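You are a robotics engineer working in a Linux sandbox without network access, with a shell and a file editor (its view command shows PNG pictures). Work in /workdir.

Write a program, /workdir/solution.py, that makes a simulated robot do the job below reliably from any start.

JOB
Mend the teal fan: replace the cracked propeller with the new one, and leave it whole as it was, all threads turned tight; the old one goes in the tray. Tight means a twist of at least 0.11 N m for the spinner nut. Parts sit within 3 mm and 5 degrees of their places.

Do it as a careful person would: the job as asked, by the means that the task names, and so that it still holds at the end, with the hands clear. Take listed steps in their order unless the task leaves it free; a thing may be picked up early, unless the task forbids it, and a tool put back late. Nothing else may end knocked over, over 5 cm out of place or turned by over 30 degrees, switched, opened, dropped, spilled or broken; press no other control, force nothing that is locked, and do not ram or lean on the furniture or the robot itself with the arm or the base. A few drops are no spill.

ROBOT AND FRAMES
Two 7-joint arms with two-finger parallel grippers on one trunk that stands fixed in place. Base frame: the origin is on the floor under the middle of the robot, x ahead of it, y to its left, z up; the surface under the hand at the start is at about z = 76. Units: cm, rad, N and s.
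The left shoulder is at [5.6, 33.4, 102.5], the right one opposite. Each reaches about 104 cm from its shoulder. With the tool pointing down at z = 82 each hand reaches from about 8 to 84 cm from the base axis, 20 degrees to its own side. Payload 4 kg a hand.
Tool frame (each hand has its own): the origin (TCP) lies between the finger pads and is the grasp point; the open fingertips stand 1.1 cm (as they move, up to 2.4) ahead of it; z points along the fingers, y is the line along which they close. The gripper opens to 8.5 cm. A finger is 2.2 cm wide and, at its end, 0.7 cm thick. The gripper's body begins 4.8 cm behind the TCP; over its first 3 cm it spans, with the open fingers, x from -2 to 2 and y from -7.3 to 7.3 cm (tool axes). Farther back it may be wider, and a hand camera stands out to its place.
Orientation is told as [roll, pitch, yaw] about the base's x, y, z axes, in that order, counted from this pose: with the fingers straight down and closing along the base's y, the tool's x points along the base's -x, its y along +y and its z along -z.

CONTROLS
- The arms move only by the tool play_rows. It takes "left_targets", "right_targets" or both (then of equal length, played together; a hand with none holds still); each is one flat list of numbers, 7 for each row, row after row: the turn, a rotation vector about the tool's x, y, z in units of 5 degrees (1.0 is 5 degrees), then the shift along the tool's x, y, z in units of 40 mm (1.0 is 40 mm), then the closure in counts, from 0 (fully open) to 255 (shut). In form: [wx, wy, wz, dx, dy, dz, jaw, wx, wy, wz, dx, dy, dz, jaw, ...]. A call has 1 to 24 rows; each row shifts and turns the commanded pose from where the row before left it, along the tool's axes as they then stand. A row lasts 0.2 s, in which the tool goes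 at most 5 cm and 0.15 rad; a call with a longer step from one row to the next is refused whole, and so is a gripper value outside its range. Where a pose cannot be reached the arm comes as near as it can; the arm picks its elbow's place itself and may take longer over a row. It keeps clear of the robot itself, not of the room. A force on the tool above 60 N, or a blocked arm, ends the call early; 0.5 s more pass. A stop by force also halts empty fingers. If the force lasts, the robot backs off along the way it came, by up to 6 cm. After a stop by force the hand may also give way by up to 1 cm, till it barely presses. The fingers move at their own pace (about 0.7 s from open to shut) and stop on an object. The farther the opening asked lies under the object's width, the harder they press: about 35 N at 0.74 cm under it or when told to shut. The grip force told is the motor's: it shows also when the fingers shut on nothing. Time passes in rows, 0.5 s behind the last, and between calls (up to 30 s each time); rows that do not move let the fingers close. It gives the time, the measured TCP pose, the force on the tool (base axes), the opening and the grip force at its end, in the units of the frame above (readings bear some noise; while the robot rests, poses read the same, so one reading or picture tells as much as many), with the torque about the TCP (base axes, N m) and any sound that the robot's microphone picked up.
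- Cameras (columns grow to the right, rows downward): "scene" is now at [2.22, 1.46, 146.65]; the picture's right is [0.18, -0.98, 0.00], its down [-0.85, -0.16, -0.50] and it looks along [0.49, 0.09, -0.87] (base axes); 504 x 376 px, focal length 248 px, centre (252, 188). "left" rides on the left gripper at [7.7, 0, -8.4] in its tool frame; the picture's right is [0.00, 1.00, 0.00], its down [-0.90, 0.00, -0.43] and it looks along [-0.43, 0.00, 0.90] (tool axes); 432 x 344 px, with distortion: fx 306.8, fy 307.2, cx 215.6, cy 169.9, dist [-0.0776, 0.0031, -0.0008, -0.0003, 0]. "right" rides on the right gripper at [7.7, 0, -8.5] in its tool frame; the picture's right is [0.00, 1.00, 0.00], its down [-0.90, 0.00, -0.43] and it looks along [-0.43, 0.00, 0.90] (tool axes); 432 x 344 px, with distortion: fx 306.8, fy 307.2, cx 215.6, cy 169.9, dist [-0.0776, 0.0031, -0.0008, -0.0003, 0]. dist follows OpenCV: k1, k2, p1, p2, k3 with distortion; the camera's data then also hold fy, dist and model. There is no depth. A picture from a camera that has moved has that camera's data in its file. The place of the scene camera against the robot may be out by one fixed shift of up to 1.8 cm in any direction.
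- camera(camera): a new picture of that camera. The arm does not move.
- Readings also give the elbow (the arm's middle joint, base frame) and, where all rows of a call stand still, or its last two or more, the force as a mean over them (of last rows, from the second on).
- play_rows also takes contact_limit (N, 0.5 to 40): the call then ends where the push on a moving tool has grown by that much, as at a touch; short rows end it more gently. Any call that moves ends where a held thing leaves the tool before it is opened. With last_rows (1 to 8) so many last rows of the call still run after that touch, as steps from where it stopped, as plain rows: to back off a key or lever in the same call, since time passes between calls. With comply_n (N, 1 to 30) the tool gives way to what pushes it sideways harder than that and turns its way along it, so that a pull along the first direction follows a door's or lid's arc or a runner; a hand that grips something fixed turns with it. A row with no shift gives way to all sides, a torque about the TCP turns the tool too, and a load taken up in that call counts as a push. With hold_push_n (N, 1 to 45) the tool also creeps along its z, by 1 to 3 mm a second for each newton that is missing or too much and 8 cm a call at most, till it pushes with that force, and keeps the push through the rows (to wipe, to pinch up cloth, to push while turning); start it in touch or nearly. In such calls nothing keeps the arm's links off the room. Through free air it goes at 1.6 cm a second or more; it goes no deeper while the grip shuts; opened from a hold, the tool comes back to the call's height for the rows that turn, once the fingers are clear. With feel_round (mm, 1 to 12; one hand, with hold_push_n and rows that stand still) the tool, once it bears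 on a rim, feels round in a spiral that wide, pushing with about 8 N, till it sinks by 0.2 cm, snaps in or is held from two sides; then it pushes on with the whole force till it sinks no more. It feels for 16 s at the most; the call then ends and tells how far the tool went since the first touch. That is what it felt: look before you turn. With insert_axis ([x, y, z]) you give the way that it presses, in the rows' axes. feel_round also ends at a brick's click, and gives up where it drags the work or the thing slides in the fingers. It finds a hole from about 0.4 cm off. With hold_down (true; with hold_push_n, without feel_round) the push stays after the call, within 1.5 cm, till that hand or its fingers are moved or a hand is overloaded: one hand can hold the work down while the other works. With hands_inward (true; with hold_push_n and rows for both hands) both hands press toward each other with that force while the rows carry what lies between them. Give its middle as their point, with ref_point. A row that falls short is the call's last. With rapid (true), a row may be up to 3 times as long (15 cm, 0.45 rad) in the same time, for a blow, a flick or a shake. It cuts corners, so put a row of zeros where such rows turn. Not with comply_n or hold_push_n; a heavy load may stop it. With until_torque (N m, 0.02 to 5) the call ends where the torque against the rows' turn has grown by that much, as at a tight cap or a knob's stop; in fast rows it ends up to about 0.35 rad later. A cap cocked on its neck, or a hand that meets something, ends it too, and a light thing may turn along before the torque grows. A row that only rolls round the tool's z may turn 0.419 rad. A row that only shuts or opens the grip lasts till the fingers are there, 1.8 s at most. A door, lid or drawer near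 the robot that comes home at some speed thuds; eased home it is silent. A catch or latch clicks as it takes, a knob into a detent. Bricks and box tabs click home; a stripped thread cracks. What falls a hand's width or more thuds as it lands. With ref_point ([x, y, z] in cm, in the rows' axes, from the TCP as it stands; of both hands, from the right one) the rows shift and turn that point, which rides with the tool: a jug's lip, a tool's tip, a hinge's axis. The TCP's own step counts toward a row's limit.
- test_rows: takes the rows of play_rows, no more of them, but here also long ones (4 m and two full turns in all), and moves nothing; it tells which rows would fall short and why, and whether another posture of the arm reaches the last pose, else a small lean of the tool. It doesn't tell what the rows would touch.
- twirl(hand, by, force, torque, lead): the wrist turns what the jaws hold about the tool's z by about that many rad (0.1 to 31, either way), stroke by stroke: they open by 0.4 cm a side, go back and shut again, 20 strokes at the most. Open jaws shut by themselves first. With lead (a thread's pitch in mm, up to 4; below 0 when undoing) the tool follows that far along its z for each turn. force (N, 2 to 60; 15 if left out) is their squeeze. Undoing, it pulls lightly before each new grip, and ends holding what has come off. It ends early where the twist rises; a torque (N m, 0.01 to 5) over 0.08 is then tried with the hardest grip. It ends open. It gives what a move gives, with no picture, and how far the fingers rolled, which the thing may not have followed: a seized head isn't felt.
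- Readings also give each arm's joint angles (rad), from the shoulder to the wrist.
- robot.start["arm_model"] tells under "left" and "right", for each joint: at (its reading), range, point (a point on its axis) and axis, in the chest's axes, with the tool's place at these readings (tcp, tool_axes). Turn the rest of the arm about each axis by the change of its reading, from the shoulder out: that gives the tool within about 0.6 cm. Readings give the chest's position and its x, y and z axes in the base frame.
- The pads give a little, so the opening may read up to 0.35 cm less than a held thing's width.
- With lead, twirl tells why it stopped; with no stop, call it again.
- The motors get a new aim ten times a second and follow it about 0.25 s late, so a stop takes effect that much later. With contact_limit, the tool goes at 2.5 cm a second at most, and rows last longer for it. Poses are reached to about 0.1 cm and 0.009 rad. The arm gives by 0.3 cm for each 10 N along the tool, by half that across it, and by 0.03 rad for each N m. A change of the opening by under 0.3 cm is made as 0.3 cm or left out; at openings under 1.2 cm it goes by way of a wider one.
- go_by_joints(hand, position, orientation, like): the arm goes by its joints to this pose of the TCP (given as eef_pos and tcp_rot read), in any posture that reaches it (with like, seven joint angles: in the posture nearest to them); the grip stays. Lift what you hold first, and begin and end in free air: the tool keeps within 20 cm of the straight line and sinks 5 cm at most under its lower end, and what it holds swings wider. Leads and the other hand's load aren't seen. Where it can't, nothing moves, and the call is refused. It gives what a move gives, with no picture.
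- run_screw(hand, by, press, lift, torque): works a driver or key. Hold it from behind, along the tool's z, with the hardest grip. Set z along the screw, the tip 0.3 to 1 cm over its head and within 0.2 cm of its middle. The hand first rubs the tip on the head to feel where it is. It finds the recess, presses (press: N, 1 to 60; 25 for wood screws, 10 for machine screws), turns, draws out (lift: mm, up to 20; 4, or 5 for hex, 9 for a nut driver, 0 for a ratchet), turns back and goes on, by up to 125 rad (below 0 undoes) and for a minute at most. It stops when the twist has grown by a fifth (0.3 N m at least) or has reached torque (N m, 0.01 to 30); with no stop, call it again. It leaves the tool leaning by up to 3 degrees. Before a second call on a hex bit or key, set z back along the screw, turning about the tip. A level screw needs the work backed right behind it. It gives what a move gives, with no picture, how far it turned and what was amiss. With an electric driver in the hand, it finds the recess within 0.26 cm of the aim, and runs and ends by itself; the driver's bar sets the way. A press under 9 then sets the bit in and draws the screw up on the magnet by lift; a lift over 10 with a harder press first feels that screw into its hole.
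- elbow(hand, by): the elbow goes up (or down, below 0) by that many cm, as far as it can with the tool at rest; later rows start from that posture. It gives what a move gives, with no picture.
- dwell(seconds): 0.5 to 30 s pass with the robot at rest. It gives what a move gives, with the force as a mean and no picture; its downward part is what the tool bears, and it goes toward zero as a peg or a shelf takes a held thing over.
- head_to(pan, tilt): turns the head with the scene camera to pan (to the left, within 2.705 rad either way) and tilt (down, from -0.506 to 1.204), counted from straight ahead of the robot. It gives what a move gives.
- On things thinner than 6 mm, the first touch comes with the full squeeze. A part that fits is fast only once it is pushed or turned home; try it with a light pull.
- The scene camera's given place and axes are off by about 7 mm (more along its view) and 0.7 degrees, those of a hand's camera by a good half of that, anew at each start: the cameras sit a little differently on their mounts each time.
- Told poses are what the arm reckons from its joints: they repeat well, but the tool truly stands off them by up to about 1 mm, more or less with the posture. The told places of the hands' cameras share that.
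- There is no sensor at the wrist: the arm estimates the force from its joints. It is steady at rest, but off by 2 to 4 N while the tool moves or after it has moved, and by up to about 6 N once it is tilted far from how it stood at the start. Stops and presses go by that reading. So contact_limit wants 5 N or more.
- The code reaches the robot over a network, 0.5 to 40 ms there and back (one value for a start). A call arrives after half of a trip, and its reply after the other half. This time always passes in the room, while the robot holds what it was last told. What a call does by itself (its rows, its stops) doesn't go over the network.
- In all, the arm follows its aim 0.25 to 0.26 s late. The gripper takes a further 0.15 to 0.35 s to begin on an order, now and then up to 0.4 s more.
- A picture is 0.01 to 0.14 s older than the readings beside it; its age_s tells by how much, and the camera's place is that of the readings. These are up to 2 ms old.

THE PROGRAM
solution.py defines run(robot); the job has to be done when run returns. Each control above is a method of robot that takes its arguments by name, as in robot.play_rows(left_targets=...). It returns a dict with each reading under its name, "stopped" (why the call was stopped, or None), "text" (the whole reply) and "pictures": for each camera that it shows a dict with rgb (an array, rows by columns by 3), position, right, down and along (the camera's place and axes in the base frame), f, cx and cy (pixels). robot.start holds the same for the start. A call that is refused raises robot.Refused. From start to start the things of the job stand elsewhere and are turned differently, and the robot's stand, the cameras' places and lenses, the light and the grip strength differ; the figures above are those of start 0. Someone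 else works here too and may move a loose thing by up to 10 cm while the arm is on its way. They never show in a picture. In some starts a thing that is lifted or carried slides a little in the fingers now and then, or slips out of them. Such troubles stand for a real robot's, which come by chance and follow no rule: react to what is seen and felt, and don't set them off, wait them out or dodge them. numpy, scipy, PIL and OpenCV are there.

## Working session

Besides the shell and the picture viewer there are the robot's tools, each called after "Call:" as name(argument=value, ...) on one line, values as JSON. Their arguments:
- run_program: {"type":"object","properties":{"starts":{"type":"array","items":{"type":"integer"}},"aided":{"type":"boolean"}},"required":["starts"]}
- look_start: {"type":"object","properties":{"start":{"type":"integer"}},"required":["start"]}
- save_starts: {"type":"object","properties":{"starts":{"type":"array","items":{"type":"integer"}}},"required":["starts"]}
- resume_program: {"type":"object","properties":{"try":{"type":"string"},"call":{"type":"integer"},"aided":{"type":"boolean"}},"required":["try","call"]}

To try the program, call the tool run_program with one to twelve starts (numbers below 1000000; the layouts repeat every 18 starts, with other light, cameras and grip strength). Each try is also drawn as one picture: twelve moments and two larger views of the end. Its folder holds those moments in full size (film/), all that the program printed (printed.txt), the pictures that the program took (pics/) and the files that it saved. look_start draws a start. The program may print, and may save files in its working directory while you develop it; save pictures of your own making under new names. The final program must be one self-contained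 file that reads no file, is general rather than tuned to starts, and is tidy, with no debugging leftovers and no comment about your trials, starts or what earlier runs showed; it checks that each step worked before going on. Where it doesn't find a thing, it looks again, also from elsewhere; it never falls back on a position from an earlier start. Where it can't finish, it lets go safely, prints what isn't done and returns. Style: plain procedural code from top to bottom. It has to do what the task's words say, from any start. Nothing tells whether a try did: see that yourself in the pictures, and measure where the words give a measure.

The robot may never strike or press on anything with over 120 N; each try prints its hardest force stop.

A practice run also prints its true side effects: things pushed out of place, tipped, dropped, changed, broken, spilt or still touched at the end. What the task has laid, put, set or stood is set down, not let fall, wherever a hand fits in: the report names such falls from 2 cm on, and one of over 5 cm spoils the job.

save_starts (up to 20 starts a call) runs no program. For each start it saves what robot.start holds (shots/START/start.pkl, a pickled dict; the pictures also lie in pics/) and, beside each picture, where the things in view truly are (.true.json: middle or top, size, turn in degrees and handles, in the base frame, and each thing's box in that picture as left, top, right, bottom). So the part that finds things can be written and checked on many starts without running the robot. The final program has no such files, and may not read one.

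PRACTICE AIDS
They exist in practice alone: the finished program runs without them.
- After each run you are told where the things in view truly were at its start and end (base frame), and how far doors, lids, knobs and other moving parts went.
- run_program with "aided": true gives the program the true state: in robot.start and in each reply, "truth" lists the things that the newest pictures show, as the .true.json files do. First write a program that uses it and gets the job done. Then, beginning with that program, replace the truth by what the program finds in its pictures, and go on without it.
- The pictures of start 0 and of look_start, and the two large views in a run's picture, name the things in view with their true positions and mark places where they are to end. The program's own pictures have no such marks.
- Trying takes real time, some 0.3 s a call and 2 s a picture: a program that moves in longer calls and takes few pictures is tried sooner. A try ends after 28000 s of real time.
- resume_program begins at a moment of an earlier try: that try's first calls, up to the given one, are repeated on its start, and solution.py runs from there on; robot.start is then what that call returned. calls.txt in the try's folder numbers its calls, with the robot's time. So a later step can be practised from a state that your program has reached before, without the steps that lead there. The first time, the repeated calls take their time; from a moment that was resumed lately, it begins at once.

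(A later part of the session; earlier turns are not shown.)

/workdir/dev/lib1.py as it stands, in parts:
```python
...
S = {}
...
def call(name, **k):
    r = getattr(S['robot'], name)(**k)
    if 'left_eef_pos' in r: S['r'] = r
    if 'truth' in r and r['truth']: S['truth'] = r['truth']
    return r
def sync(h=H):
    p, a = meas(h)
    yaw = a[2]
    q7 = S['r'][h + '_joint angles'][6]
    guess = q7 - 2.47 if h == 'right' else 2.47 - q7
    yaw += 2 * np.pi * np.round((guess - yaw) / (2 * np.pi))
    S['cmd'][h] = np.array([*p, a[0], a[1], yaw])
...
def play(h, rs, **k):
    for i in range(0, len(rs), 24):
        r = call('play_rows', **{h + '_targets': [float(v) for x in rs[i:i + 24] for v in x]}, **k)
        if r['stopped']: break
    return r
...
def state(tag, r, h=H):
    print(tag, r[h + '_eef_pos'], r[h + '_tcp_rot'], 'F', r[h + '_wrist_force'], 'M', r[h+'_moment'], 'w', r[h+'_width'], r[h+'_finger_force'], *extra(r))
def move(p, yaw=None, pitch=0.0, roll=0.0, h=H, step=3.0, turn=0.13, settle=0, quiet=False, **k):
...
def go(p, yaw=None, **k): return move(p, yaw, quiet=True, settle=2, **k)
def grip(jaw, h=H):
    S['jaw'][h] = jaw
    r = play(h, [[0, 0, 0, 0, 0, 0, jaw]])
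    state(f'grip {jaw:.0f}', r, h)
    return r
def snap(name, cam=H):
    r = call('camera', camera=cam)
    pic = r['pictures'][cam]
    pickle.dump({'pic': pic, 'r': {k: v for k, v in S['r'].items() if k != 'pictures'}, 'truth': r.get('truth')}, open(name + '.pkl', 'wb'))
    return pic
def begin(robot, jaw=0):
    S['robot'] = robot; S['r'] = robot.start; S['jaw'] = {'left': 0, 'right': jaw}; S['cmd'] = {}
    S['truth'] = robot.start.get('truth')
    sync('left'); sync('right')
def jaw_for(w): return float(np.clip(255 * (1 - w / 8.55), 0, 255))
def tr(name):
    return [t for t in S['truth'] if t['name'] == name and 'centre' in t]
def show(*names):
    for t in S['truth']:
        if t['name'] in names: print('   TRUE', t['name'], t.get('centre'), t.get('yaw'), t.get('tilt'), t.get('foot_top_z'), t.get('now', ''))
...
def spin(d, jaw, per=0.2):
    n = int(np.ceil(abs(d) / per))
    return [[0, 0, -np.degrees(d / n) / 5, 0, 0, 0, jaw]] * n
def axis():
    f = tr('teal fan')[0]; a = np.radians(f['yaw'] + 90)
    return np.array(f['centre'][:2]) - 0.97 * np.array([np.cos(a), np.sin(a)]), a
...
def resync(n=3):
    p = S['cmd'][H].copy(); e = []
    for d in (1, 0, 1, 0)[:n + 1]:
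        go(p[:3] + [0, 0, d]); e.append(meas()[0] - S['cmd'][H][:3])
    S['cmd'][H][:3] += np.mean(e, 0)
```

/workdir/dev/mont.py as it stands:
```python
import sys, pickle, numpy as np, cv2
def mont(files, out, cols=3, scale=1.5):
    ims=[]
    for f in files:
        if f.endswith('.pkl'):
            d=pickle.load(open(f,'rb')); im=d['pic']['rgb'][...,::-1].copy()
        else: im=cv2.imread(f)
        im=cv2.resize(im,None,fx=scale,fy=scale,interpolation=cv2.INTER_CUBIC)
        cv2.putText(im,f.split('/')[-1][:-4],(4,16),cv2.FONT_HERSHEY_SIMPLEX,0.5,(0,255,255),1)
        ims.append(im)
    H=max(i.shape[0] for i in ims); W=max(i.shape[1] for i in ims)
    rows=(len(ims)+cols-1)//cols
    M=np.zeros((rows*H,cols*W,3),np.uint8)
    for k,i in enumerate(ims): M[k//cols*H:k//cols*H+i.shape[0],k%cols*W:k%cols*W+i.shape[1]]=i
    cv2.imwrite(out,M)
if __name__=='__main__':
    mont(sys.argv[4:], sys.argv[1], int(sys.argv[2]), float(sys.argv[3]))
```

View /workdir/v/a.png

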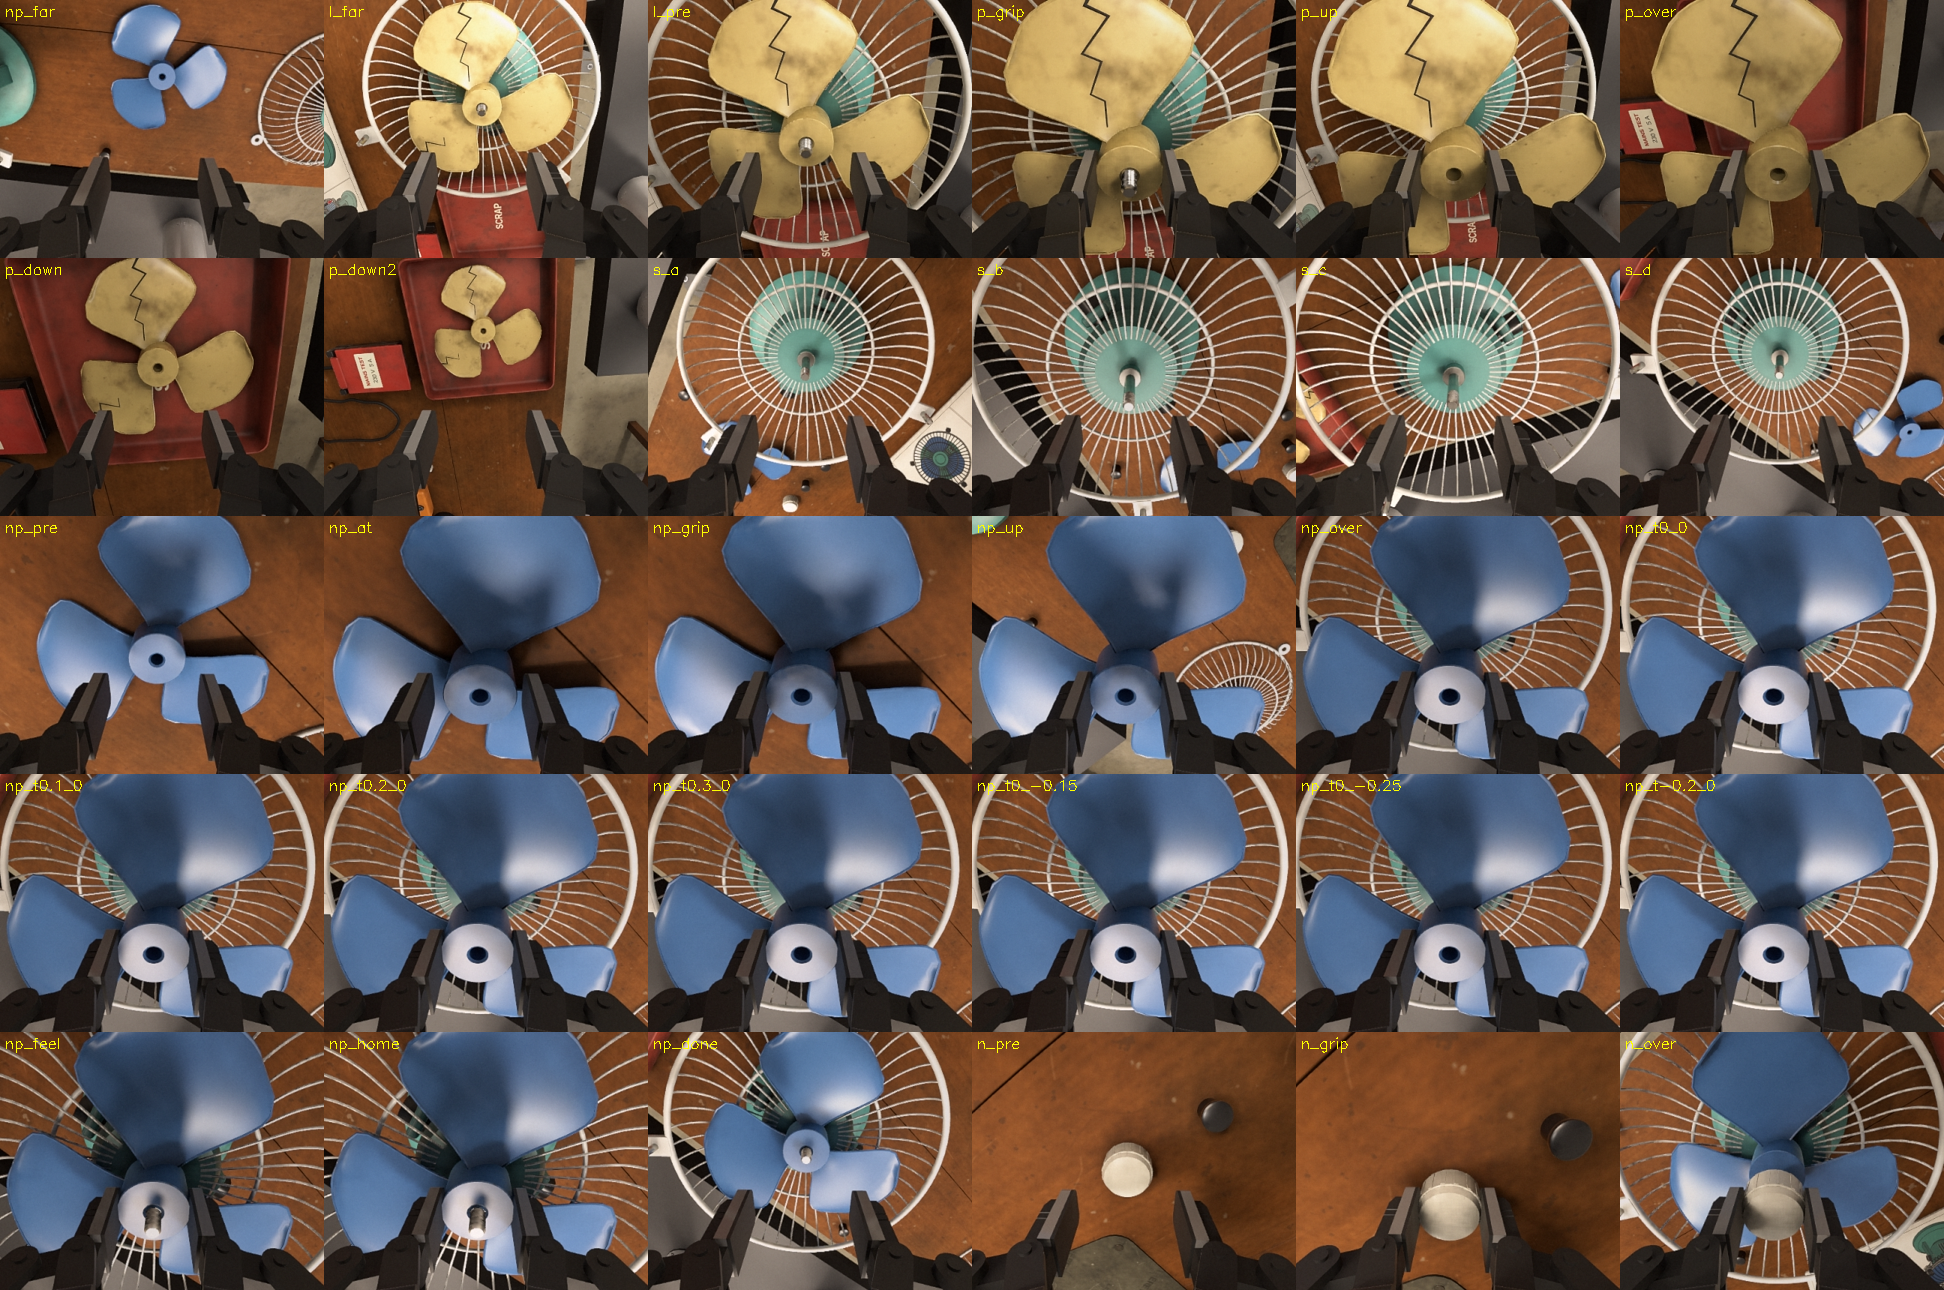

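```bash
cd /workdir; cat > dev/e9.py <<'EOF'
def run(robot):
    begin(robot, 255); resync()
    c, a = axis()
    c = np.array([38.93, 3.80])
    go([*c, 97.5], -0.8)
    for off in ([0.15, 0], [0.25, 0], [0, -0.2], [-0.2, 0], [0, 0]):
        p = c + off
        go([*p, 97.3])
        print('OFFSET', off)
        move([*p, 95.5], step=0.15, contact_limit=6)
    snap('n_on'); show('spinner nut', 'teal fan')
    op = jaw_for(4.6)
    r = play(H, [[0] * 6 + [255]] + spin(-3.6, 255, 0.2) + [[0] * 6 + [255]], hold_push_n=4); state('first', r)
    sync(); S['jaw'][H] = 255
    p = S['cmd'][H][:3].copy()
    move(p + [0, 0, 0.6], step=0.1, contact_limit=5)
    snap('n_first'); show('spinner nut', 'teal fan')
    grip(op)
    resync()
    z = 95.8
    for i in range(7):
        per = (0.2, 0.26)[i % 2]
        go([*c, z], -0.7, turn=0.14)
        r = play(H, [[0] * 6 + [255]] + spin(-3.8, 255, per) + [[0] * 6 + [255]])
        state('turn', r); print('    ', r['right_joint angles'], r['t'])
        S['cmd'][H][5] -= 3.8; z -= 0.076
        grip(op)
        snap(f'n_s{i}'); show('spinner nut', 'teal fan')
    go([*c, z], -0.7, turn=0.14)
    r = call('twirl', hand=H, by=12, force=20, lead=1.25, torque=0.16)
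    state('twirl', r); print(r['t'], r['text'])
    snap('n_tight'); show('spinner nut', 'teal fan', 'new propeller')
    r = call('twirl', hand=H, by=2, force=20, lead=1.25, torque=0.25)
    state('twirl', r); print(r['t'])
    snap('n_tight2'); show('spinner nut', 'teal fan', 'new propeller')
    sync(); S['jaw'][H] = op
    go([*c, 103]); grip(40); resync()
    go([*c, 108], -1.57); snap('f_far')
    d = np.array([40.1, -52.0])
    go([*d, 103]); snap('d_far'); go([*d, 90]); snap('d_pre')
    f = tr('wire dome')[0]; ad = np.radians(f['yaw'] + 90); d = np.array(f['centre'][:2]) - 0.97 * np.array([np.cos(ad), np.sin(ad)])
    go([*d, 82.5], -np.pi + ad); grip(255); snap('d_grip')
    go([*d, 103]); c, a = axis()
    go([*c, 103], -np.pi + a); go([*c, 100.8]); snap('d_over'); show('wire dome', 'teal fan')
EOF
cat dev/lib1.py dev/e9.py > solution.py
```

```text
(no output)
```

Call:
resume_program(try="011_start0", call=260, aided=true)

```text
start 0: the program ran to its end; ended at 669 s after 85 calls; force stops 0; side effects: sf guard is still touched; picture: runs/012_start0/film.png
truly, at the start (base frame, cm): teal fan middle [39.8, 3.8, 84.8], turned -83.0 degrees; new propeller middle [42.9, -23.9, 77.5], turned 28.0 degrees; wire dome middle [39.8, 3.8, 94.5], turned -83.0 degrees; push-on clip middle [51.4, 5.3, 93.3], turned -83.0 degrees; push-on clip middle [31.1, 13.8, 93.3], turned -83.0 degrees; push-on clip middle [34.0, -8.1, 93.3], turned -83.0 degrees; cracked propeller middle [39.0, 2.7, 90.7], turned -83.0 degrees; tray top [37.8, 34.9, 76.4], turned -88.0 degrees; tray middle [37.8, 34.9, 77.7], turned -88.0 degrees; test block lid middle [57.2, 40.0, 79.0], turned to -0.0 degrees (shut 0.0, open 100.0); quick-connect test block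 middle [58.0, 40.0, 78.1], turned -90.0 degrees
truly, at the end (base frame, cm): teal fan middle [40.0, 4.2, 84.8], turned -75.0 degrees; new propeller middle [39.9, 4.4, 90.7], turned 32.0 degrees; wire dome middle [39.9, 4.2, 97.2], turned -75.0 degrees; spinner nut middle [39.1, 4.0, 93.4], turned -140.0 degrees; push-on clip middle [27.1, -16.0, 76.9], turned -64.0 degrees; push-on clip middle [55.9, -23.0, 76.9], turned 150.0 degrees; push-on clip middle [56.0, -15.9, 76.9], turned -148.0 degrees; cracked propeller middle [38.0, 34.0, 77.9], turned -80.0 degrees; tray top [37.8, 34.9, 76.4], turned -88.0 degrees; tray middle [37.8, 34.9, 77.7], turned -88.0 degrees; teal fan leaflet middle [76.0, 12.0, 89.3], turned -90.0 degrees; test block lid middle [57.2, 40.0, 79.0], turned to -0.0 degrees (shut 0.0, open 100.0); quick-connect test block middle [58.0, 40.0, 78.1], turned -90.0 degrees; new white capacitor middle [53.1, 63.7, 76.9], turned -70.0 degrees
truly, parts that move: test block lid turns from 0 (shut) to 100 (open) degrees: -0 at the start, -0 to -0 on the way, -0 at the end; fan head turns from 0 (shut) to 35 (open) degrees: 0.1 at the start, 0.1 to 0.1 on the way, 0.1 at the end; fan rotor turns from 0 (shut) to 360 (open) degrees: -0 at the start, -0 to -0 on the way, -0 at the end
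, 93.6] 
   TRUE spinner nut [39.1, 4.0, 93.7] 157.0 0 [92.6, 94.9] 
move [38.93  3.8  95.34] [38.98, 3.74, 95.94] [-0.002, -0.005, -0.686] F [0.0, 0.0, -0.7] M [-0.11, 0.03, 0.05] w 4.56 0.1
turn [39.12, 3.91, 95.89] [0.0, 0.002, 1.798] F [3.9, 2.1, -0.4] M [-0.04, 0.15, 0.08] w 3.28 35.0
     [1.384, 0.637, 0.937, 1.484, -0.522, 1.286, -1.738] 564.6
grip 118 [39.13, 3.92, 95.89] [0.0, 0.002, 1.798] F [0.3, -0.5, -0.4] M [-0.01, 0.07, 0.08] w 4.6 0.0
   TRUE teal fan [40.0, 4.2, 84.8] -75.0 0 [76.0, 93.6] 
   TRUE spinner nut [39.1, 4.0, 93.7] -61.0 0 [92.5, 94.8] 
move [38.93  3.8  95.27] [39.02, 3.72, 95.9] [-0.002, -0.003, -0.683] F [0.0, -0.6, -0.7] M [0.0, -0.04, 0.11] w 4.6 0.2
twirl [39.16, 3.88, 95.74] [0.014, -0.004, 3.016] F [-0.9, -0.3, -0.6] M [-0.15, -0.11, 0.09] w 5.03 0.0 fingers rolled: 12.008 strokes: 5
625.2 t: 625.2
left_eef_pos: [29.98, 45.04, 110.04]
left_tcp_rot: [0.0, -0.002, 1.501]
left_wrist_force: [0.9, -0.6, 0.0]
left_mean force: [1.04, -0.58, 0.03]
left_moment: [0.1, 0.05, 0.02]
left_width: 5.19
left_finger_force: 0.0
left_joint angles: [-1.681, -0.183, -0.977, 1.761, -0.152, 1.485, 2.365]
left_elbow: [6.09, 24.81, 143.79]
right_eef_pos: [39.16, 3.88, 95.74]
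right_tcp_rot: [0.014, -0.004, 3.016]
right_wrist_force: [-0.9, -0.3, -0.6]
right_mean force: [-0.86, -0.11, -0.79]
right_moment: [-0.15, -0.11, 0.09]
right_width: 5.03
right_finger_force: 0.0
right_joint angles: [1.049, 0.532, 0.339, 1.456, -0.176, 1.197, -0.813]
right_elbow: [17.2, -14.62, 138.59]
chest position: [0.01, -0.0, 102.47]
chest axes: [[1.0, 0.0, 0.0], [0.0, 1.0, 0.0], [0.0, 0.0, 1.0]]
head pan, tilt: [0.183, 1.049]
fingers rolled: 12.008
strokes: 5
   TRUE teal fan [40.0, 4.2, 84.8] -75.0 0 [76.0, 93.6] 
   TRUE new propeller [39.9, 4.4, 90.7] 32.0 0 [89.2, 92.2] 
   TRUE spinner nut [39.1, 4.0, 93.4] -27.0 0 [92.3, 94.6] 
twirl [39.09, 3.91, 95.69] [-0.007, 0.016, 1.016] F [0.5, 0.5, -0.9] M [-0.14, 0.13, 0.03] w 5.03 0.1 fingers rolled: 2.007 strokes: 2
633.8
   TRUE teal fan [40.0, 4.2, 84.8] -75.0 0 [76.0, 93.6] 
   TRUE new propeller [39.9, 4.4, 90.7] 32.0 0 [89.2, 92.2] 
   TRUE spinner nut [39.1, 4.0, 93.4] -140.0 0 [92.2, 94.5] 
grip 40 [38.95, 3.71, 102.94] [0.004, 0.0, 1.023] F [1.1, -0.2, -1.3] M [-0.01, 0.09, 0.08] w 7.25 0.1
grip 255 [40.23, -52.19, 82.41] [-0.001, -0.002, -3.018] F [0.2, -0.8, 2.8] M [0.31, 0.01, -0.03] w 4.41 34.4
   TRUE teal fan [40.0, 4.2, 84.8] -75.0 0 [76.0, 93.6] 
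   TRUE wire dome [39.9, 4.2, 97.2] -75.0 0 [94.3, 100.1]
```

```bash
cd /workdir; d=$(ls -d runs/* | tail -1); echo $d; cut -c1-330 $d/printed.txt | sed 's/stopped in row.*/STOP/' | grep -v ^left_; tail -1 $d/calls.txt; cd $d; python3 ../../dev/mont.py ../../v/a.png 4 1 n_on.pkl n_tight*.pkl f_far.pkl d_*.pkl
```

```text
runs/012_start0
OFFSET [0.15, 0]
move [39.08  3.8  95.5 ] [38.96, 3.84, 95.98] [-0.003, -0.002, -0.798] F [-3.0, -0.3, 1.4] M [-0.19, -0.02, 0.23] w 3.31 34.2 STOP
OFFSET [0.25, 0]
move [39.18  3.8  95.5 ] [39.24, 3.79, 96.64] [0.007, 0.002, -0.799] F [0.6, 0.1, 1.0] M [-0.16, 0.08, 0.23] w 3.31 33.9 STOP
OFFSET [0, -0.2]
move [38.93  3.6  95.5 ] [38.94, 3.53, 96.64] [-0.005, 0.0, -0.8] F [1.3, 0.1, 0.8] M [-0.12, 0.21, 0.21] w 3.31 33.7 STOP
OFFSET [-0.2, 0]
move [38.73  3.8  95.5 ] [38.74, 3.87, 96.64] [0.002, -0.005, -0.799] F [-0.3, 0.1, 0.1] M [-0.13, 0.01, 0.22] w 3.31 34.6 STOP
OFFSET [0, 0]
move [38.93  3.8  95.5 ] [38.99, 3.75, 96.63] [-0.002, 0.007, -0.799] F [1.1, -1.3, 0.5] M [0.02, 0.22, 0.2] w 3.31 34.1 STOP
   TRUE teal fan [40.4, 3.8, 84.8] -79.0 0 [76.0, 93.6] 
   TRUE spinner nut [39.0, 3.8, 94.8] 122.0 1 [93.6, 95.9] 
first [39.0, 3.8, 96.63] [0.002, -0.007, 1.885] F [0.2, -0.3, 3.3] M [-0.15, 0.11, 0.05] w 3.31 33.9
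move [39.    3.8  97.23] [38.96, 3.78, 97.0] [-0.002, 0.005, 1.885] F [0.3, 0.1, -0.3] M [-0.13, 0.12, 0.0] w 3.31 34.1
   TRUE teal fan [40.4, 3.8, 84.8] -79.0 0 [76.0, 93.6] 
   TRUE spinner nut [38.9, 3.9, 95.1] -84.0 1 [93.9, 96.3] 
grip 118 [38.96, 3.78, 96.99] [-0.002, 0.005, 1.885] F [0.3, 0.2, 0.0] M [-0.11, 0.11, -0.01] w 4.6 0.0
turn [39.42, 3.46, 95.99] [-0.011, 0.012, 1.77] F [5.8, -3.4, 1.1] M [-0.17, -0.16, 0.2] w 3.39 35.0
     [0.853, 0.508, 0.028, 1.464, 0.002, 1.169, -2.203] 482.3
grip 118 [39.43, 3.45, 95.99] [-0.01, 0.012, 1.768] F [-0.2, -0.2, 0.1] M [-0.09, 0.02, 0.23] w 4.56 0.0
   TRUE teal fan [40.3, 3.8, 84.8] -79.0 0 [76.0, 93.6] 
   TRUE spinner nut [39.6, 2.9, 94.1] 54.0 40 [91.7, 96.5] 
turn [39.29, 3.37, 95.99] [-0.002, 0.008, 1.78] F [4.2, -7.2, 2.4] M [-0.27, 0.32, 0.13] w 3.39 34.2
     [1.372, 0.627, 0.918, 1.487, -0.497, 1.279, -1.763] 495.5
grip 118 [39.42, 3.26, 95.93] [0.0, 0.01, 1.778] F [0.4, 0.4, -0.2] M [-0.22, 0.19, 0.15] w 4.56 0.0
   TRUE teal fan [40.2, 4.1, 84.8] -76.0 0 [76.0, 93.6] 
   TRUE spinner nut [39.3, 3.8, 94.0] -52.0 0 [92.9, 95.2] 
move [38.93  3.8  95.65] [38.98, 3.77, 95.95] [-0.002, -0.005, -0.693] F [0.3, 0.0, -0.9] M [-0.15, -0.02, 0.08] w 4.56 0.0
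turn [39.29, 3.62, 95.94] [0.0, 0.005, 1.785] F [5.1, -0.8, 0.3] M [-0.26, 0.24, 0.09] w 3.31 35.4
     [1.365, 0.627, 0.908, 1.482, -0.499, 1.279, -1.761] 509.7
grip 118 [39.24, 3.59, 95.93] [0.002, 0.004, 1.787] F [0.4, -0.4, -0.9] M [-0.1, 0.13, 0.07] w 4.6 0.0
   TRUE teal fan [40.1, 4.1, 84.8] -76.0 0 [76.0, 93.6] 
   TRUE spinner nut [39.3, 3.9, 94.0] 90.0 0 [92.8, 95.1] 
move [38.93  3.8  95.57] [38.92, 3.78, 95.93] [0.002, -0.002, -0.697] F [0.4, 0.1, 0.6] M [-0.12, -0.05, 0.04] w 4.6 0.0
turn [39.14, 3.79, 95.92] [0.002, 0.005, 1.794] F [4.1, 1.2, -0.5] M [-0.28, 0.52, 0.02] w 3.35 35.3
     [1.377, 0.635, 0.925, 1.48, -0.511, 1.286, -1.749] 523.3
grip 118 [39.16, 3.8, 95.91] [0.004, 0.005, 1.794] F [0.2, -0.1, -0.9] M [-0.15, 0.08, 0.05] w 4.64 0.1
   TRUE teal fan [39.9, 4.3, 84.8] -74.0 0 [76.0, 93.6] 
   TRUE spinner nut [39.1, 4.1, 93.9] -127.0 0 [92.7, 95.0] 
move [38.93  3.8  95.5 ] [38.97, 3.73, 95.88] [-0.002, -0.004, -0.688] F [0.8, 0.0, -0.3] M [-0.09, 0.07, 0.19] w 4.64 0.1
turn [39.14, 3.87, 95.92] [0.002, 0.0, 1.789] F [4.4, 2.6, -1.0] M [-0.23, 0.35, 0.13] w 3.39 34.7
     [1.367, 0.628, 0.908, 1.482, -0.506, 1.279, -1.759] 537.0
grip 118 [39.26, 3.9, 95.87] [0.005, 0.0, 1.789] F [0.8, 0.7, -0.2] M [-0.32, 0.12, 0.23] w 4.6 0.0
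   TRUE teal fan [40.1, 4.1, 84.8] -76.0 0 [76.0, 93.6] 
   TRUE spinner nut [39.2, 3.9, 93.8] 15.0 0 [92.7, 95.0] 
move [38.93  3.8  95.42] [38.94, 3.77, 95.93] [-0.004, -0.003, -0.689] F [0.2, -1.1, 0.8] M [0.09, 0.06, 0.03] w 4.6 0.1
turn [39.17, 3.71, 95.91] [0.0, 0.005, 1.796] F [3.8, -1.6, -0.7] M [0.06, 0.12, 0.1] w 3.35 34.4
     [1.384, 0.639, 0.942, 1.484, -0.522, 1.288, -1.735] 551.3
grip 118 [38.95, 3.79, 95.91] [0.0, 0.005, 1.796] F [1.2, -0.5, -0.2] M [0.03, 0.11, 0.2] w 4.56 0.0
   TRUE teal fan [40.0, 4.2, 84.8] -75.0 0 [76.0, 93.6] 
   TRUE spinner nut [39.1, 4.0, 93.7] 157.0 0 [92.6, 94.9] 
move [38.93  3.8  95.34] [38.98, 3.74, 95.94] [-0.002, -0.005, -0.686] F [0.0, 0.0, -0.7] M [-0.11, 0.03, 0.05] w 4.56 0.1
turn [39.12, 3.91, 95.89] [0.0, 0.002, 1.798] F [3.9, 2.1, -0.4] M [-0.04, 0.15, 0.08] w 3.28 35.0
     [1.384, 0.637, 0.937, 1.484, -0.522, 1.286, -1.738] 564.6
grip 118 [39.13, 3.92, 95.89] [0.0, 0.002, 1.798] F [0.3, -0.5, -0.4] M [-0.01, 0.07, 0.08] w 4.6 0.0
   TRUE teal fan [40.0, 4.2, 84.8] -75.0 0 [76.0, 93.6] 
   TRUE spinner nut [39.1, 4.0, 93.7] -61.0 0 [92.5, 94.8] 
move [38.93  3.8  95.27] [39.02, 3.72, 95.9] [-0.002, -0.003, -0.683] F [0.0, -0.6, -0.7] M [0.0, -0.04, 0.11] w 4.6 0.2
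twirl [39.16, 3.88, 95.74] [0.014, -0.004, 3.016] F [-0.9, -0.3, -0.6] M [-0.15, -0.11, 0.09] w 5.03 0.0 fingers rolled: 12.008 strokes: 5
625.2 t: 625.2
right_eef_pos: [39.16, 3.88, 95.74]
right_tcp_rot: [0.014, -0.004, 3.016]
right_wrist_force: [-0.9, -0.3, -0.6]
right_mean force: [-0.86, -0.11, -0.79]
right_moment: [-0.15, -0.11, 0.09]
right_width: 5.03
right_finger_force: 0.0
right_joint angles: [1.049, 0.532, 0.339, 1.456, -0.176, 1.197, -0.813]
right_elbow: [17.2, -14.62, 138.59]
chest position: [0.01, -0.0, 102.47]
chest axes: [[1.0, 0.0, 0.0], [0.0, 1.0, 0.0], [0.0, 0.0, 1.0]]
head pan, tilt: [0.183, 1.049]
fingers rolled: 12.008
strokes: 5
   TRUE teal fan [40.0, 4.2, 84.8] -75.0 0 [76.0, 93.6] 
   TRUE new propeller [39.9, 4.4, 90.7] 32.0 0 [89.2, 92.2] 
   TRUE spinner nut [39.1, 4.0, 93.4] -27.0 0 [92.3, 94.6] 
twirl [39.09, 3.91, 95.69] [-0.007, 0.016, 1.016] F [0.5, 0.5, -0.9] M [-0.14, 0.13, 0.03] w 5.03 0.1 fingers rolled: 2.007 strokes: 2
633.8
   TRUE teal fan [40.0, 4.2, 84.8] -75.0 0 [76.0, 93.6] 
   TRUE new propeller [39.9, 4.4, 90.7] 32.0 0 [89.2, 92.2] 
   TRUE spinner nut [39.1, 4.0, 93.4] -140.0 0 [92.2, 94.5] 
grip 40 [38.95, 3.71, 102.94] [0.004, 0.0, 1.023] F [1.1, -0.2, -1.3] M [-0.01, 0.09, 0.08] w 7.25 0.1
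grip 255 [40.23, -52.19, 82.41] [-0.001, -0.002, -3.018] F [0.2, -0.8, 2.8] M [0.31, 0.01, -0.03] w 4.41 34.4
   TRUE teal fan [40.0, 4.2, 84.8] -75.0 0 [76.0, 93.6] 
   TRUE wire dome [39.9, 4.2, 97.2] -75.0 0 [94.3, 100.1] 
345 668.7 s camera
```

View /workdir/v/a.png

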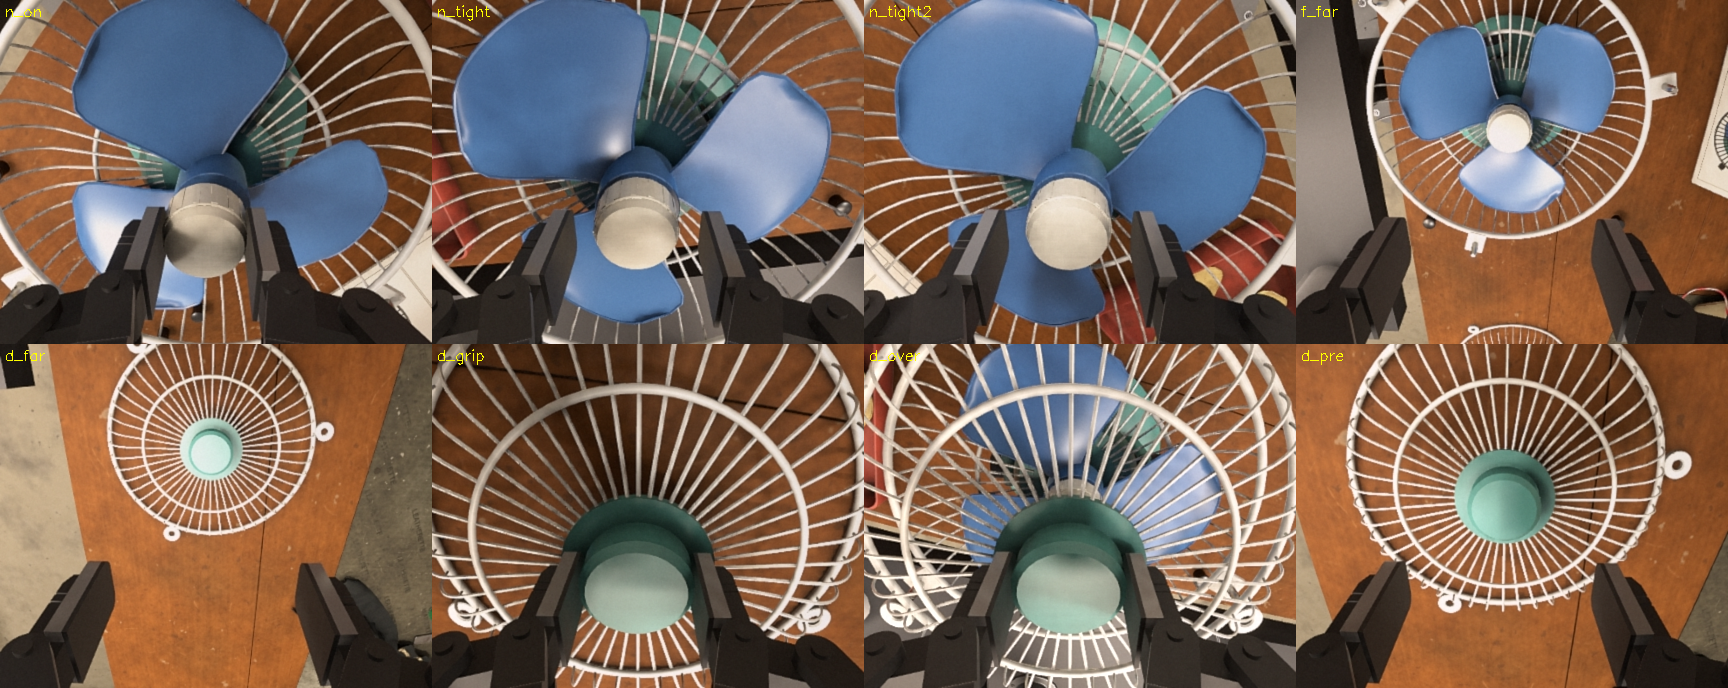

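```bash
cd /workdir; cat > dev/e10.py <<'EOF'
def run(robot):
    begin(robot)
    c, a = axis()
    p = S['cmd']['left']
    go([p[0], p[1], max(p[2], 110)], h='left')
    go([32, 42, 110], 0.8, h='left')
    for i, (yaw, z) in enumerate(((-0.4, 110), (-1.4, 103), (-2.4, 110), (-3.4, 103), (-4.4, 110))):
        go([*c, z], yaw); snap(f'cal{i}')
    go([c[0] + 4, c[1] - 6, 108], -3.14); snap('cal5')
    go([40, c[1] - 28, 112], -2.4); snap('sv0')
    go([40, c[1] - 52, 112], -1.57); snap('sv1')
    go([40, c[1] - 30, 112], -0.0); snap('sv2')
    call('head_to', pan=-0.8, tilt=1.0)
    snap('scene', 'scene')
    go([35, c[1] + 32, 106], 0.8, h='left'); snap('tray', 'left')
EOF
cat dev/lib1.py dev/e10.py > solution.py
```

```text
(no output)
```

Call:
run_program(starts=[1,4,7,9,13,17], aided=true)

```text
start 1: the program ran to its end; ended at 42 s after 25 calls; force stops 0; side effects: none; picture: runs/013_start1/film.png
truly, at the start (base frame, cm): teal fan middle [43.1, -18.6, 84.8], turned -87.0 degrees; new propeller middle [42.4, -47.3, 77.5], turned 136.0 degrees; wire dome middle [43.1, -18.6, 94.5], turned -87.0 degrees; spinner nut middle [42.1, -18.6, 93.4], turned -87.0 degrees; push-on clip middle [54.8, -18.0, 93.3], turned -87.0 degrees; push-on clip middle [35.3, -7.9, 93.3], turned -87.0 degrees; push-on clip middle [36.3, -29.9, 93.3], turned -87.0 degrees; cracked propeller middle [42.2, -19.6, 90.7], turned -87.0 degrees; tray top [37.7, 12.3, 76.4], turned -95.0 degrees; tray middle [37.7, 12.3, 77.7], turned -95.0 degrees; teal fan leaflet middle [75.9, -5.5, 89.3], turned -88.0 degrees; test block lid middle [57.2, 20.0, 79.0], turned to -0.0 degrees (shut 0.0, open 100.0)
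truly, at the end (base frame, cm): teal fan middle [43.1, -18.6, 84.8], turned -87.0 degrees; new propeller middle [42.4, -47.3, 77.5], turned 136.0 degrees; wire dome middle [43.1, -18.6, 94.5], turned -87.0 degrees; push-on clip middle [54.8, -18.0, 93.3], turned -87.0 degrees; push-on clip middle [35.3, -7.9, 93.3], turned -87.0 degrees; push-on clip middle [36.3, -29.9, 93.3], turned -87.0 degrees; cracked propeller middle [42.2, -19.6, 90.7], turned -87.0 degrees; tray top [37.7, 12.3, 76.4], turned -95.0 degrees; tray middle [37.7, 12.3, 77.7], turned -95.0 degrees; test block lid middle [57.2, 20.0, 79.0], turned to -0.0 degrees (shut 0.0, open 100.0); quick-connect test block middle [58.0, 20.0, 78.1], turned -90.0 degrees
truly, parts that move: test block lid turns from 0 (shut) to 100 (open) degrees: -0 at the start, -0 to -0 on the way, -0 at the end
move [ 40.   -70.65 112.  ] [40.32, -70.65, 112.18] [-0.003, 0.002, -1.566] F [-0.2, 0.6, 0.4] M [0.03, -0.06, 0.12] w 8.51 0.0

start 4: the program ran to its end; ended at 31 s after 24 calls; force stops 0; side effects: none; picture: runs/013_start4/film.png
truly, at the start (base frame, cm): teal fan middle [46.5, 3.1, 84.8], turned -94.0 degrees; new propeller middle [40.3, -25.2, 77.5], turned -133.0 degrees; wire dome middle [46.5, 3.1, 94.5], turned -94.0 degrees; spinner nut middle [45.5, 3.2, 93.4], turned -94.0 degrees; push-on clip middle [58.2, 2.2, 93.3], turned -94.0 degrees; push-on clip middle [40.0, 14.6, 93.3], turned -94.0 degrees; push-on clip middle [38.4, -7.3, 93.3], turned -94.0 degrees; cracked propeller middle [45.5, 2.2, 90.7], turned -94.0 degrees; tray top [37.1, 30.4, 76.4], turned -95.0 degrees; tray middle [37.1, 30.4, 77.7], turned -95.0 degrees; test block lid middle [57.3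, 40.0, 79.0], turned to -0.0 degrees (shut 0.0, open 100.0); quick-connect test block middle [58.0, 40.0, 78.1], turned -90.0 degrees
truly, at the end (base frame, cm): teal fan middle [46.5, 3.1, 84.8], turned -94.0 degrees; new propeller middle [40.3, -25.2, 77.5], turned -133.0 degrees; wire dome middle [46.5, 3.1, 94.5], turned -94.0 degrees; push-on clip middle [58.2, 2.2, 93.3], turned -94.0 degrees; push-on clip middle [40.0, 14.6, 93.3], turned -94.0 degrees; push-on clip middle [38.4, -7.3, 93.3], turned -94.0 degrees; cracked propeller middle [45.5, 2.2, 90.7], turned -94.0 degrees; tray top [37.1, 30.4, 76.4], turned -95.0 degrees; tray middle [37.1, 30.4, 77.7], turned -95.0 degrees; test block lid middle [57.3, 40.0, 79.0], turned to -0.0 degrees (shut 0.0, open 100.0); quick-connect test block middle [58.0, 40.0, 78.1], turned -90.0 degrees; new white capacitor middle [53.1, 63.7, 76.9], turned -70.0 degrees
truly, parts that move: test block lid turns from 0 (shut) to 100 (open) degrees: -0 at the start, -0 to -0 on the way, -0 at the end

start 7: the program ran to its end; ended at 43 s after 25 calls; force stops 0; side effects: none; picture: runs/013_start7/film.png
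truly, at the start (base frame, cm): teal fan middle [34.6, -21.4, 84.8], turned -96.0 degrees; new propeller middle [40.6, -51.3, 77.5], turned 1.0 degrees; wire dome middle [34.6, -21.4, 94.5], turned -96.0 degrees; push-on clip middle [46.3, -22.6, 93.3], turned -96.0 degrees; push-on clip middle [28.4, -9.7, 93.3], turned -96.0 degrees; push-on clip middle [26.2, -31.6, 93.3], turned -96.0 degrees; cracked propeller middle [33.5, -22.3, 90.7], turned -96.0 degrees; tray top [32.5, 9.3, 76.4], turned -90.0 degrees; teal fan leaflet middle [71.3, -8.5, 89.3], turned -92.0 degrees; tray middle [32.5, 9.3, 77.7], turned -90.0 degrees; test block lid middle [52.2, 20.0, 79.0], turned to -0.0 degrees (shut 0.0, open 100.0); quick-connect test block middle [53.0, 20.0, 78.1], turned -90.0 degrees
truly, at the end (base frame, cm): teal fan middle [34.6, -21.4, 84.8], turned -96.0 degrees; new propeller middle [40.6, -51.3, 77.5], turned 1.0 degrees; wire dome middle [34.6, -21.4, 94.5], turned -96.0 degrees; push-on clip middle [46.3, -22.6, 93.3], turned -96.0 degrees; push-on clip middle [28.4, -9.7, 93.3], turned -96.0 degrees; push-on clip middle [26.2, -31.6, 93.3], turned -96.0 degrees; cracked propeller middle [33.5, -22.3, 90.7], turned -96.0 degrees; tray top [32.5, 9.3, 76.4], turned -90.0 degrees; tray middle [32.5, 9.3, 77.7], turned -90.0 degrees; test block lid middle [52.2, 20.0, 79.0], turned to -0.0 degrees (shut 0.0, open 100.0); quick-connect test block middle [53.0, 20.0, 78.1], turned -90.0 degrees; red motor lead middle [70.5, -54.7, 83.2]
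truly, parts that move: test block lid turns from 0 (shut) to 100 (open) degrees: -0 at the start, -0 to -0 on the way, -0 at the end; meter test key slides from 0 (shut) to 2 (open) mm: -0 at the start, -0 to -0 on the way, -0 at the end

start 9: the program ran to its end; ended at 33 s after 24 calls; force stops 0; side effects: none; picture: runs/013_start9/film.png
truly, at the start (base frame, cm): teal fan middle [47.7, -13.6, 84.8], turned -74.0 degrees; new propeller middle [46.6, -42.8, 77.5], turned -177.0 degrees; wire dome middle [47.7, -13.6, 94.5], turned -74.0 degrees; spinner nut middle [46.8, -13.8, 93.4], turned -74.0 degrees; push-on clip middle [59.0, -10.4, 93.3], turned -74.0 degrees; push-on clip middle [37.7, -5.0, 93.3], turned -74.0 degrees; push-on clip middle [43.7, -26.2, 93.3], turned -74.0 degrees; cracked propeller middle [47.1, -14.8, 90.7], turned -74.0 degrees; tray top [42.1, 17.1, 76.4], turned -93.0 degrees; tray middle [42.1, 17.1, 77.7], turned -93.0 degrees; test block lid middle [62.2, 25.0, 79.0], turned to -0.0 degrees (shut 0.0, open 100.0); quick-connect test block middle [63.0, 25.0, 78.1], turned -90.0 degrees
truly, at the end (base frame, cm): teal fan middle [47.7, -13.6, 84.8], turned -74.0 degrees; new propeller middle [46.6, -42.8, 77.5], turned -177.0 degrees; wire dome middle [47.7, -13.6, 94.5], turned -74.0 degrees; push-on clip middle [59.0, -10.4, 93.3], turned -74.0 degrees; push-on clip middle [37.7, -5.0, 93.3], turned -74.0 degrees; push-on clip middle [43.7, -26.2, 93.3], turned -74.0 degrees; cracked propeller middle [47.1, -14.8, 90.7], turned -74.0 degrees; tray top [42.1, 17.1, 76.4], turned -93.0 degrees; tray middle [42.1, 17.1, 77.7], turned -93.0 degrees; test block lid middle [62.2, 25.0, 79.0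], turned to -0.0 degrees (shut 0.0, open 100.0); quick-connect test block middle [63.0, 25.0, 78.1], turned -90.0 degrees
truly, parts that move: test block lid turns from 0 (shut) to 100 (open) degrees: -0 at the start, -0 to -0 on the way, -0 at the end

start 13: the program ran to its end; ended at 33 s after 24 calls; force stops 0; side effects: none; picture: runs/013_start13/film.png
truly, at the start (base frame, cm): teal fan middle [49.6, -10.9, 84.8], turned -86.0 degrees; new propeller middle [42.0, -40.5, 77.5], turned -49.0 degrees; wire dome middle [49.7, -10.9, 94.5], turned -86.0 degrees; spinner nut middle [48.7, -11.0, 93.4], turned -86.0 degrees; push-on clip middle [61.4, -10.2, 93.3], turned -86.0 degrees; push-on clip middle [41.7, -0.4, 93.3], turned -86.0 degrees; push-on clip middle [43.1, -22.4, 93.3], turned -86.0 degrees; cracked propeller middle [48.8, -12.0, 90.7], turned -86.0 degrees; tray top [37.3, 23.5, 76.4], turned -87.0 degrees; tray middle [37.3, 23.5, 77.7], turned -87.0 degrees; test block lid middle [57.3, 30.0, 79.0], turned to -0.0 degrees (shut 0.0, open 100.0); teal fan leaflet middle [76.1, -0.2, 89.3], turned -89.0 degrees; quick-connect test block middle [58.0, 30.0, 78.1], turned -90.0 degrees
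truly, at the end (base frame, cm): teal fan middle [49.6, -10.9, 84.8], turned -86.0 degrees; new propeller middle [42.0, -40.5, 77.5], turned -49.0 degrees; wire dome middle [49.7, -10.9, 94.5], turned -86.0 degrees; push-on clip middle [61.4, -10.2, 93.3], turned -86.0 degrees; push-on clip middle [41.7, -0.4, 93.3], turned -86.0 degrees; push-on clip middle [43.1, -22.4, 93.3], turned -86.0 degrees; cracked propeller middle [48.8, -12.0, 90.7], turned -86.0 degrees; tray top [37.3, 23.5, 76.4], turned -87.0 degrees; tray middle [37.3, 23.5, 77.7], turned -87.0 degrees; test block lid middle [57.3, 30.0, 79.0], turned to -0.0 degrees (shut 0.0, open 100.0); quick-connect test block middle [58.0, 30.0, 78.1], turned -90.0 degrees
truly, parts that move: test block lid turns from 0 (shut) to 100 (open) degrees: -0 at the start, -0 to -0 on the way, -0 at the end

start 17: the program ran to its end; ended at 32 s after 24 calls; force stops 0; side effects: none; picture: runs/013_start17/film.png
truly, at the start (base frame, cm): teal fan middle [47.3, 0.5, 84.8], turned -102.0 degrees; new propeller middle [45.4, -33.5, 77.5], turned -42.0 degrees; wire dome middle [47.3, 0.5, 94.5], turned -102.0 degrees; spinner nut middle [46.4, 0.7, 93.4], turned -102.0 degrees; push-on clip middle [58.8, -1.8, 93.3], turned -102.0 degrees; push-on clip middle [42.4, 12.8, 93.3], turned -102.0 degrees; push-on clip middle [38.0, -8.8, 93.3], turned -102.0 degrees; cracked propeller middle [46.2, -0.2, 90.7], turned -102.0 degrees; tray top [37.5, 30.9, 76.4], turned -91.0 degrees
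truly, at the end (base frame, cm): teal fan middle [47.3, 0.5, 84.8], turned -102.0 degrees; new propeller middle [45.4, -33.5, 77.5], turned -42.0 degrees; wire dome middle [47.3, 0.5, 94.5], turned -102.0 degrees; push-on clip middle [58.8, -1.8, 93.3], turned -102.0 degrees; push-on clip middle [42.4, 12.8, 93.3], turned -102.0 degrees; push-on clip middle [38.0, -8.8, 93.3], turned -102.0 degrees; cracked propeller middle [46.2, -0.2, 90.7], turned -102.0 degrees; tray top [37.5, 30.9, 76.4], turned -91.0 degrees; tray middle [37.5, 30.9, 77.7], turned -91.0 degrees; test block lid middle [57.3, 40.0, 79.0], turned to -0.0 degrees (shut 0.0, open 100.0); quick-connect test block middle [58.0, 40.0, 78.1], turned -90.0 degrees
truly, parts that move: test block lid turns from 0 (shut) to 100 (open) degrees: -0 at the start, -0 to -0 on the way, -0 at the end
```

```bash
cd /workdir; ls runs; for d in $(ls -d runs/* | tail -6); do tail -1 $d/calls.txt; stat -c %y $d/printed.txt; done; python3 dev/mont.py v/a.png 6 0.72 $(for d in $(ls -d runs/* | tail -6); do echo $d/{cal1,sv0,sv1,sv2,scene,tray}.pkl; done)
```

```text
002_start0
003_start0
004_start0
005_start0
006_start0
007_start0
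008_start0
009_start0
010_start0
011_start0
012_start0
013_start1
013_start13
013_start17
013_start4
013_start7
013_start9
25 42.4 s camera
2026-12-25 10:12:54.663483825 +0000
24 32.8 s camera
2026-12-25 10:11:58.369245139 +0000
24 31.7 s camera
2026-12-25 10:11:58.694601355 +0000
24 31.2 s camera
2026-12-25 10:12:41.515461548 +0000
25 42.7 s camera
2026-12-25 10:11:58.683278799 +0000
24 32.9 s camera
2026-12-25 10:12:41.860248041 +0000
```

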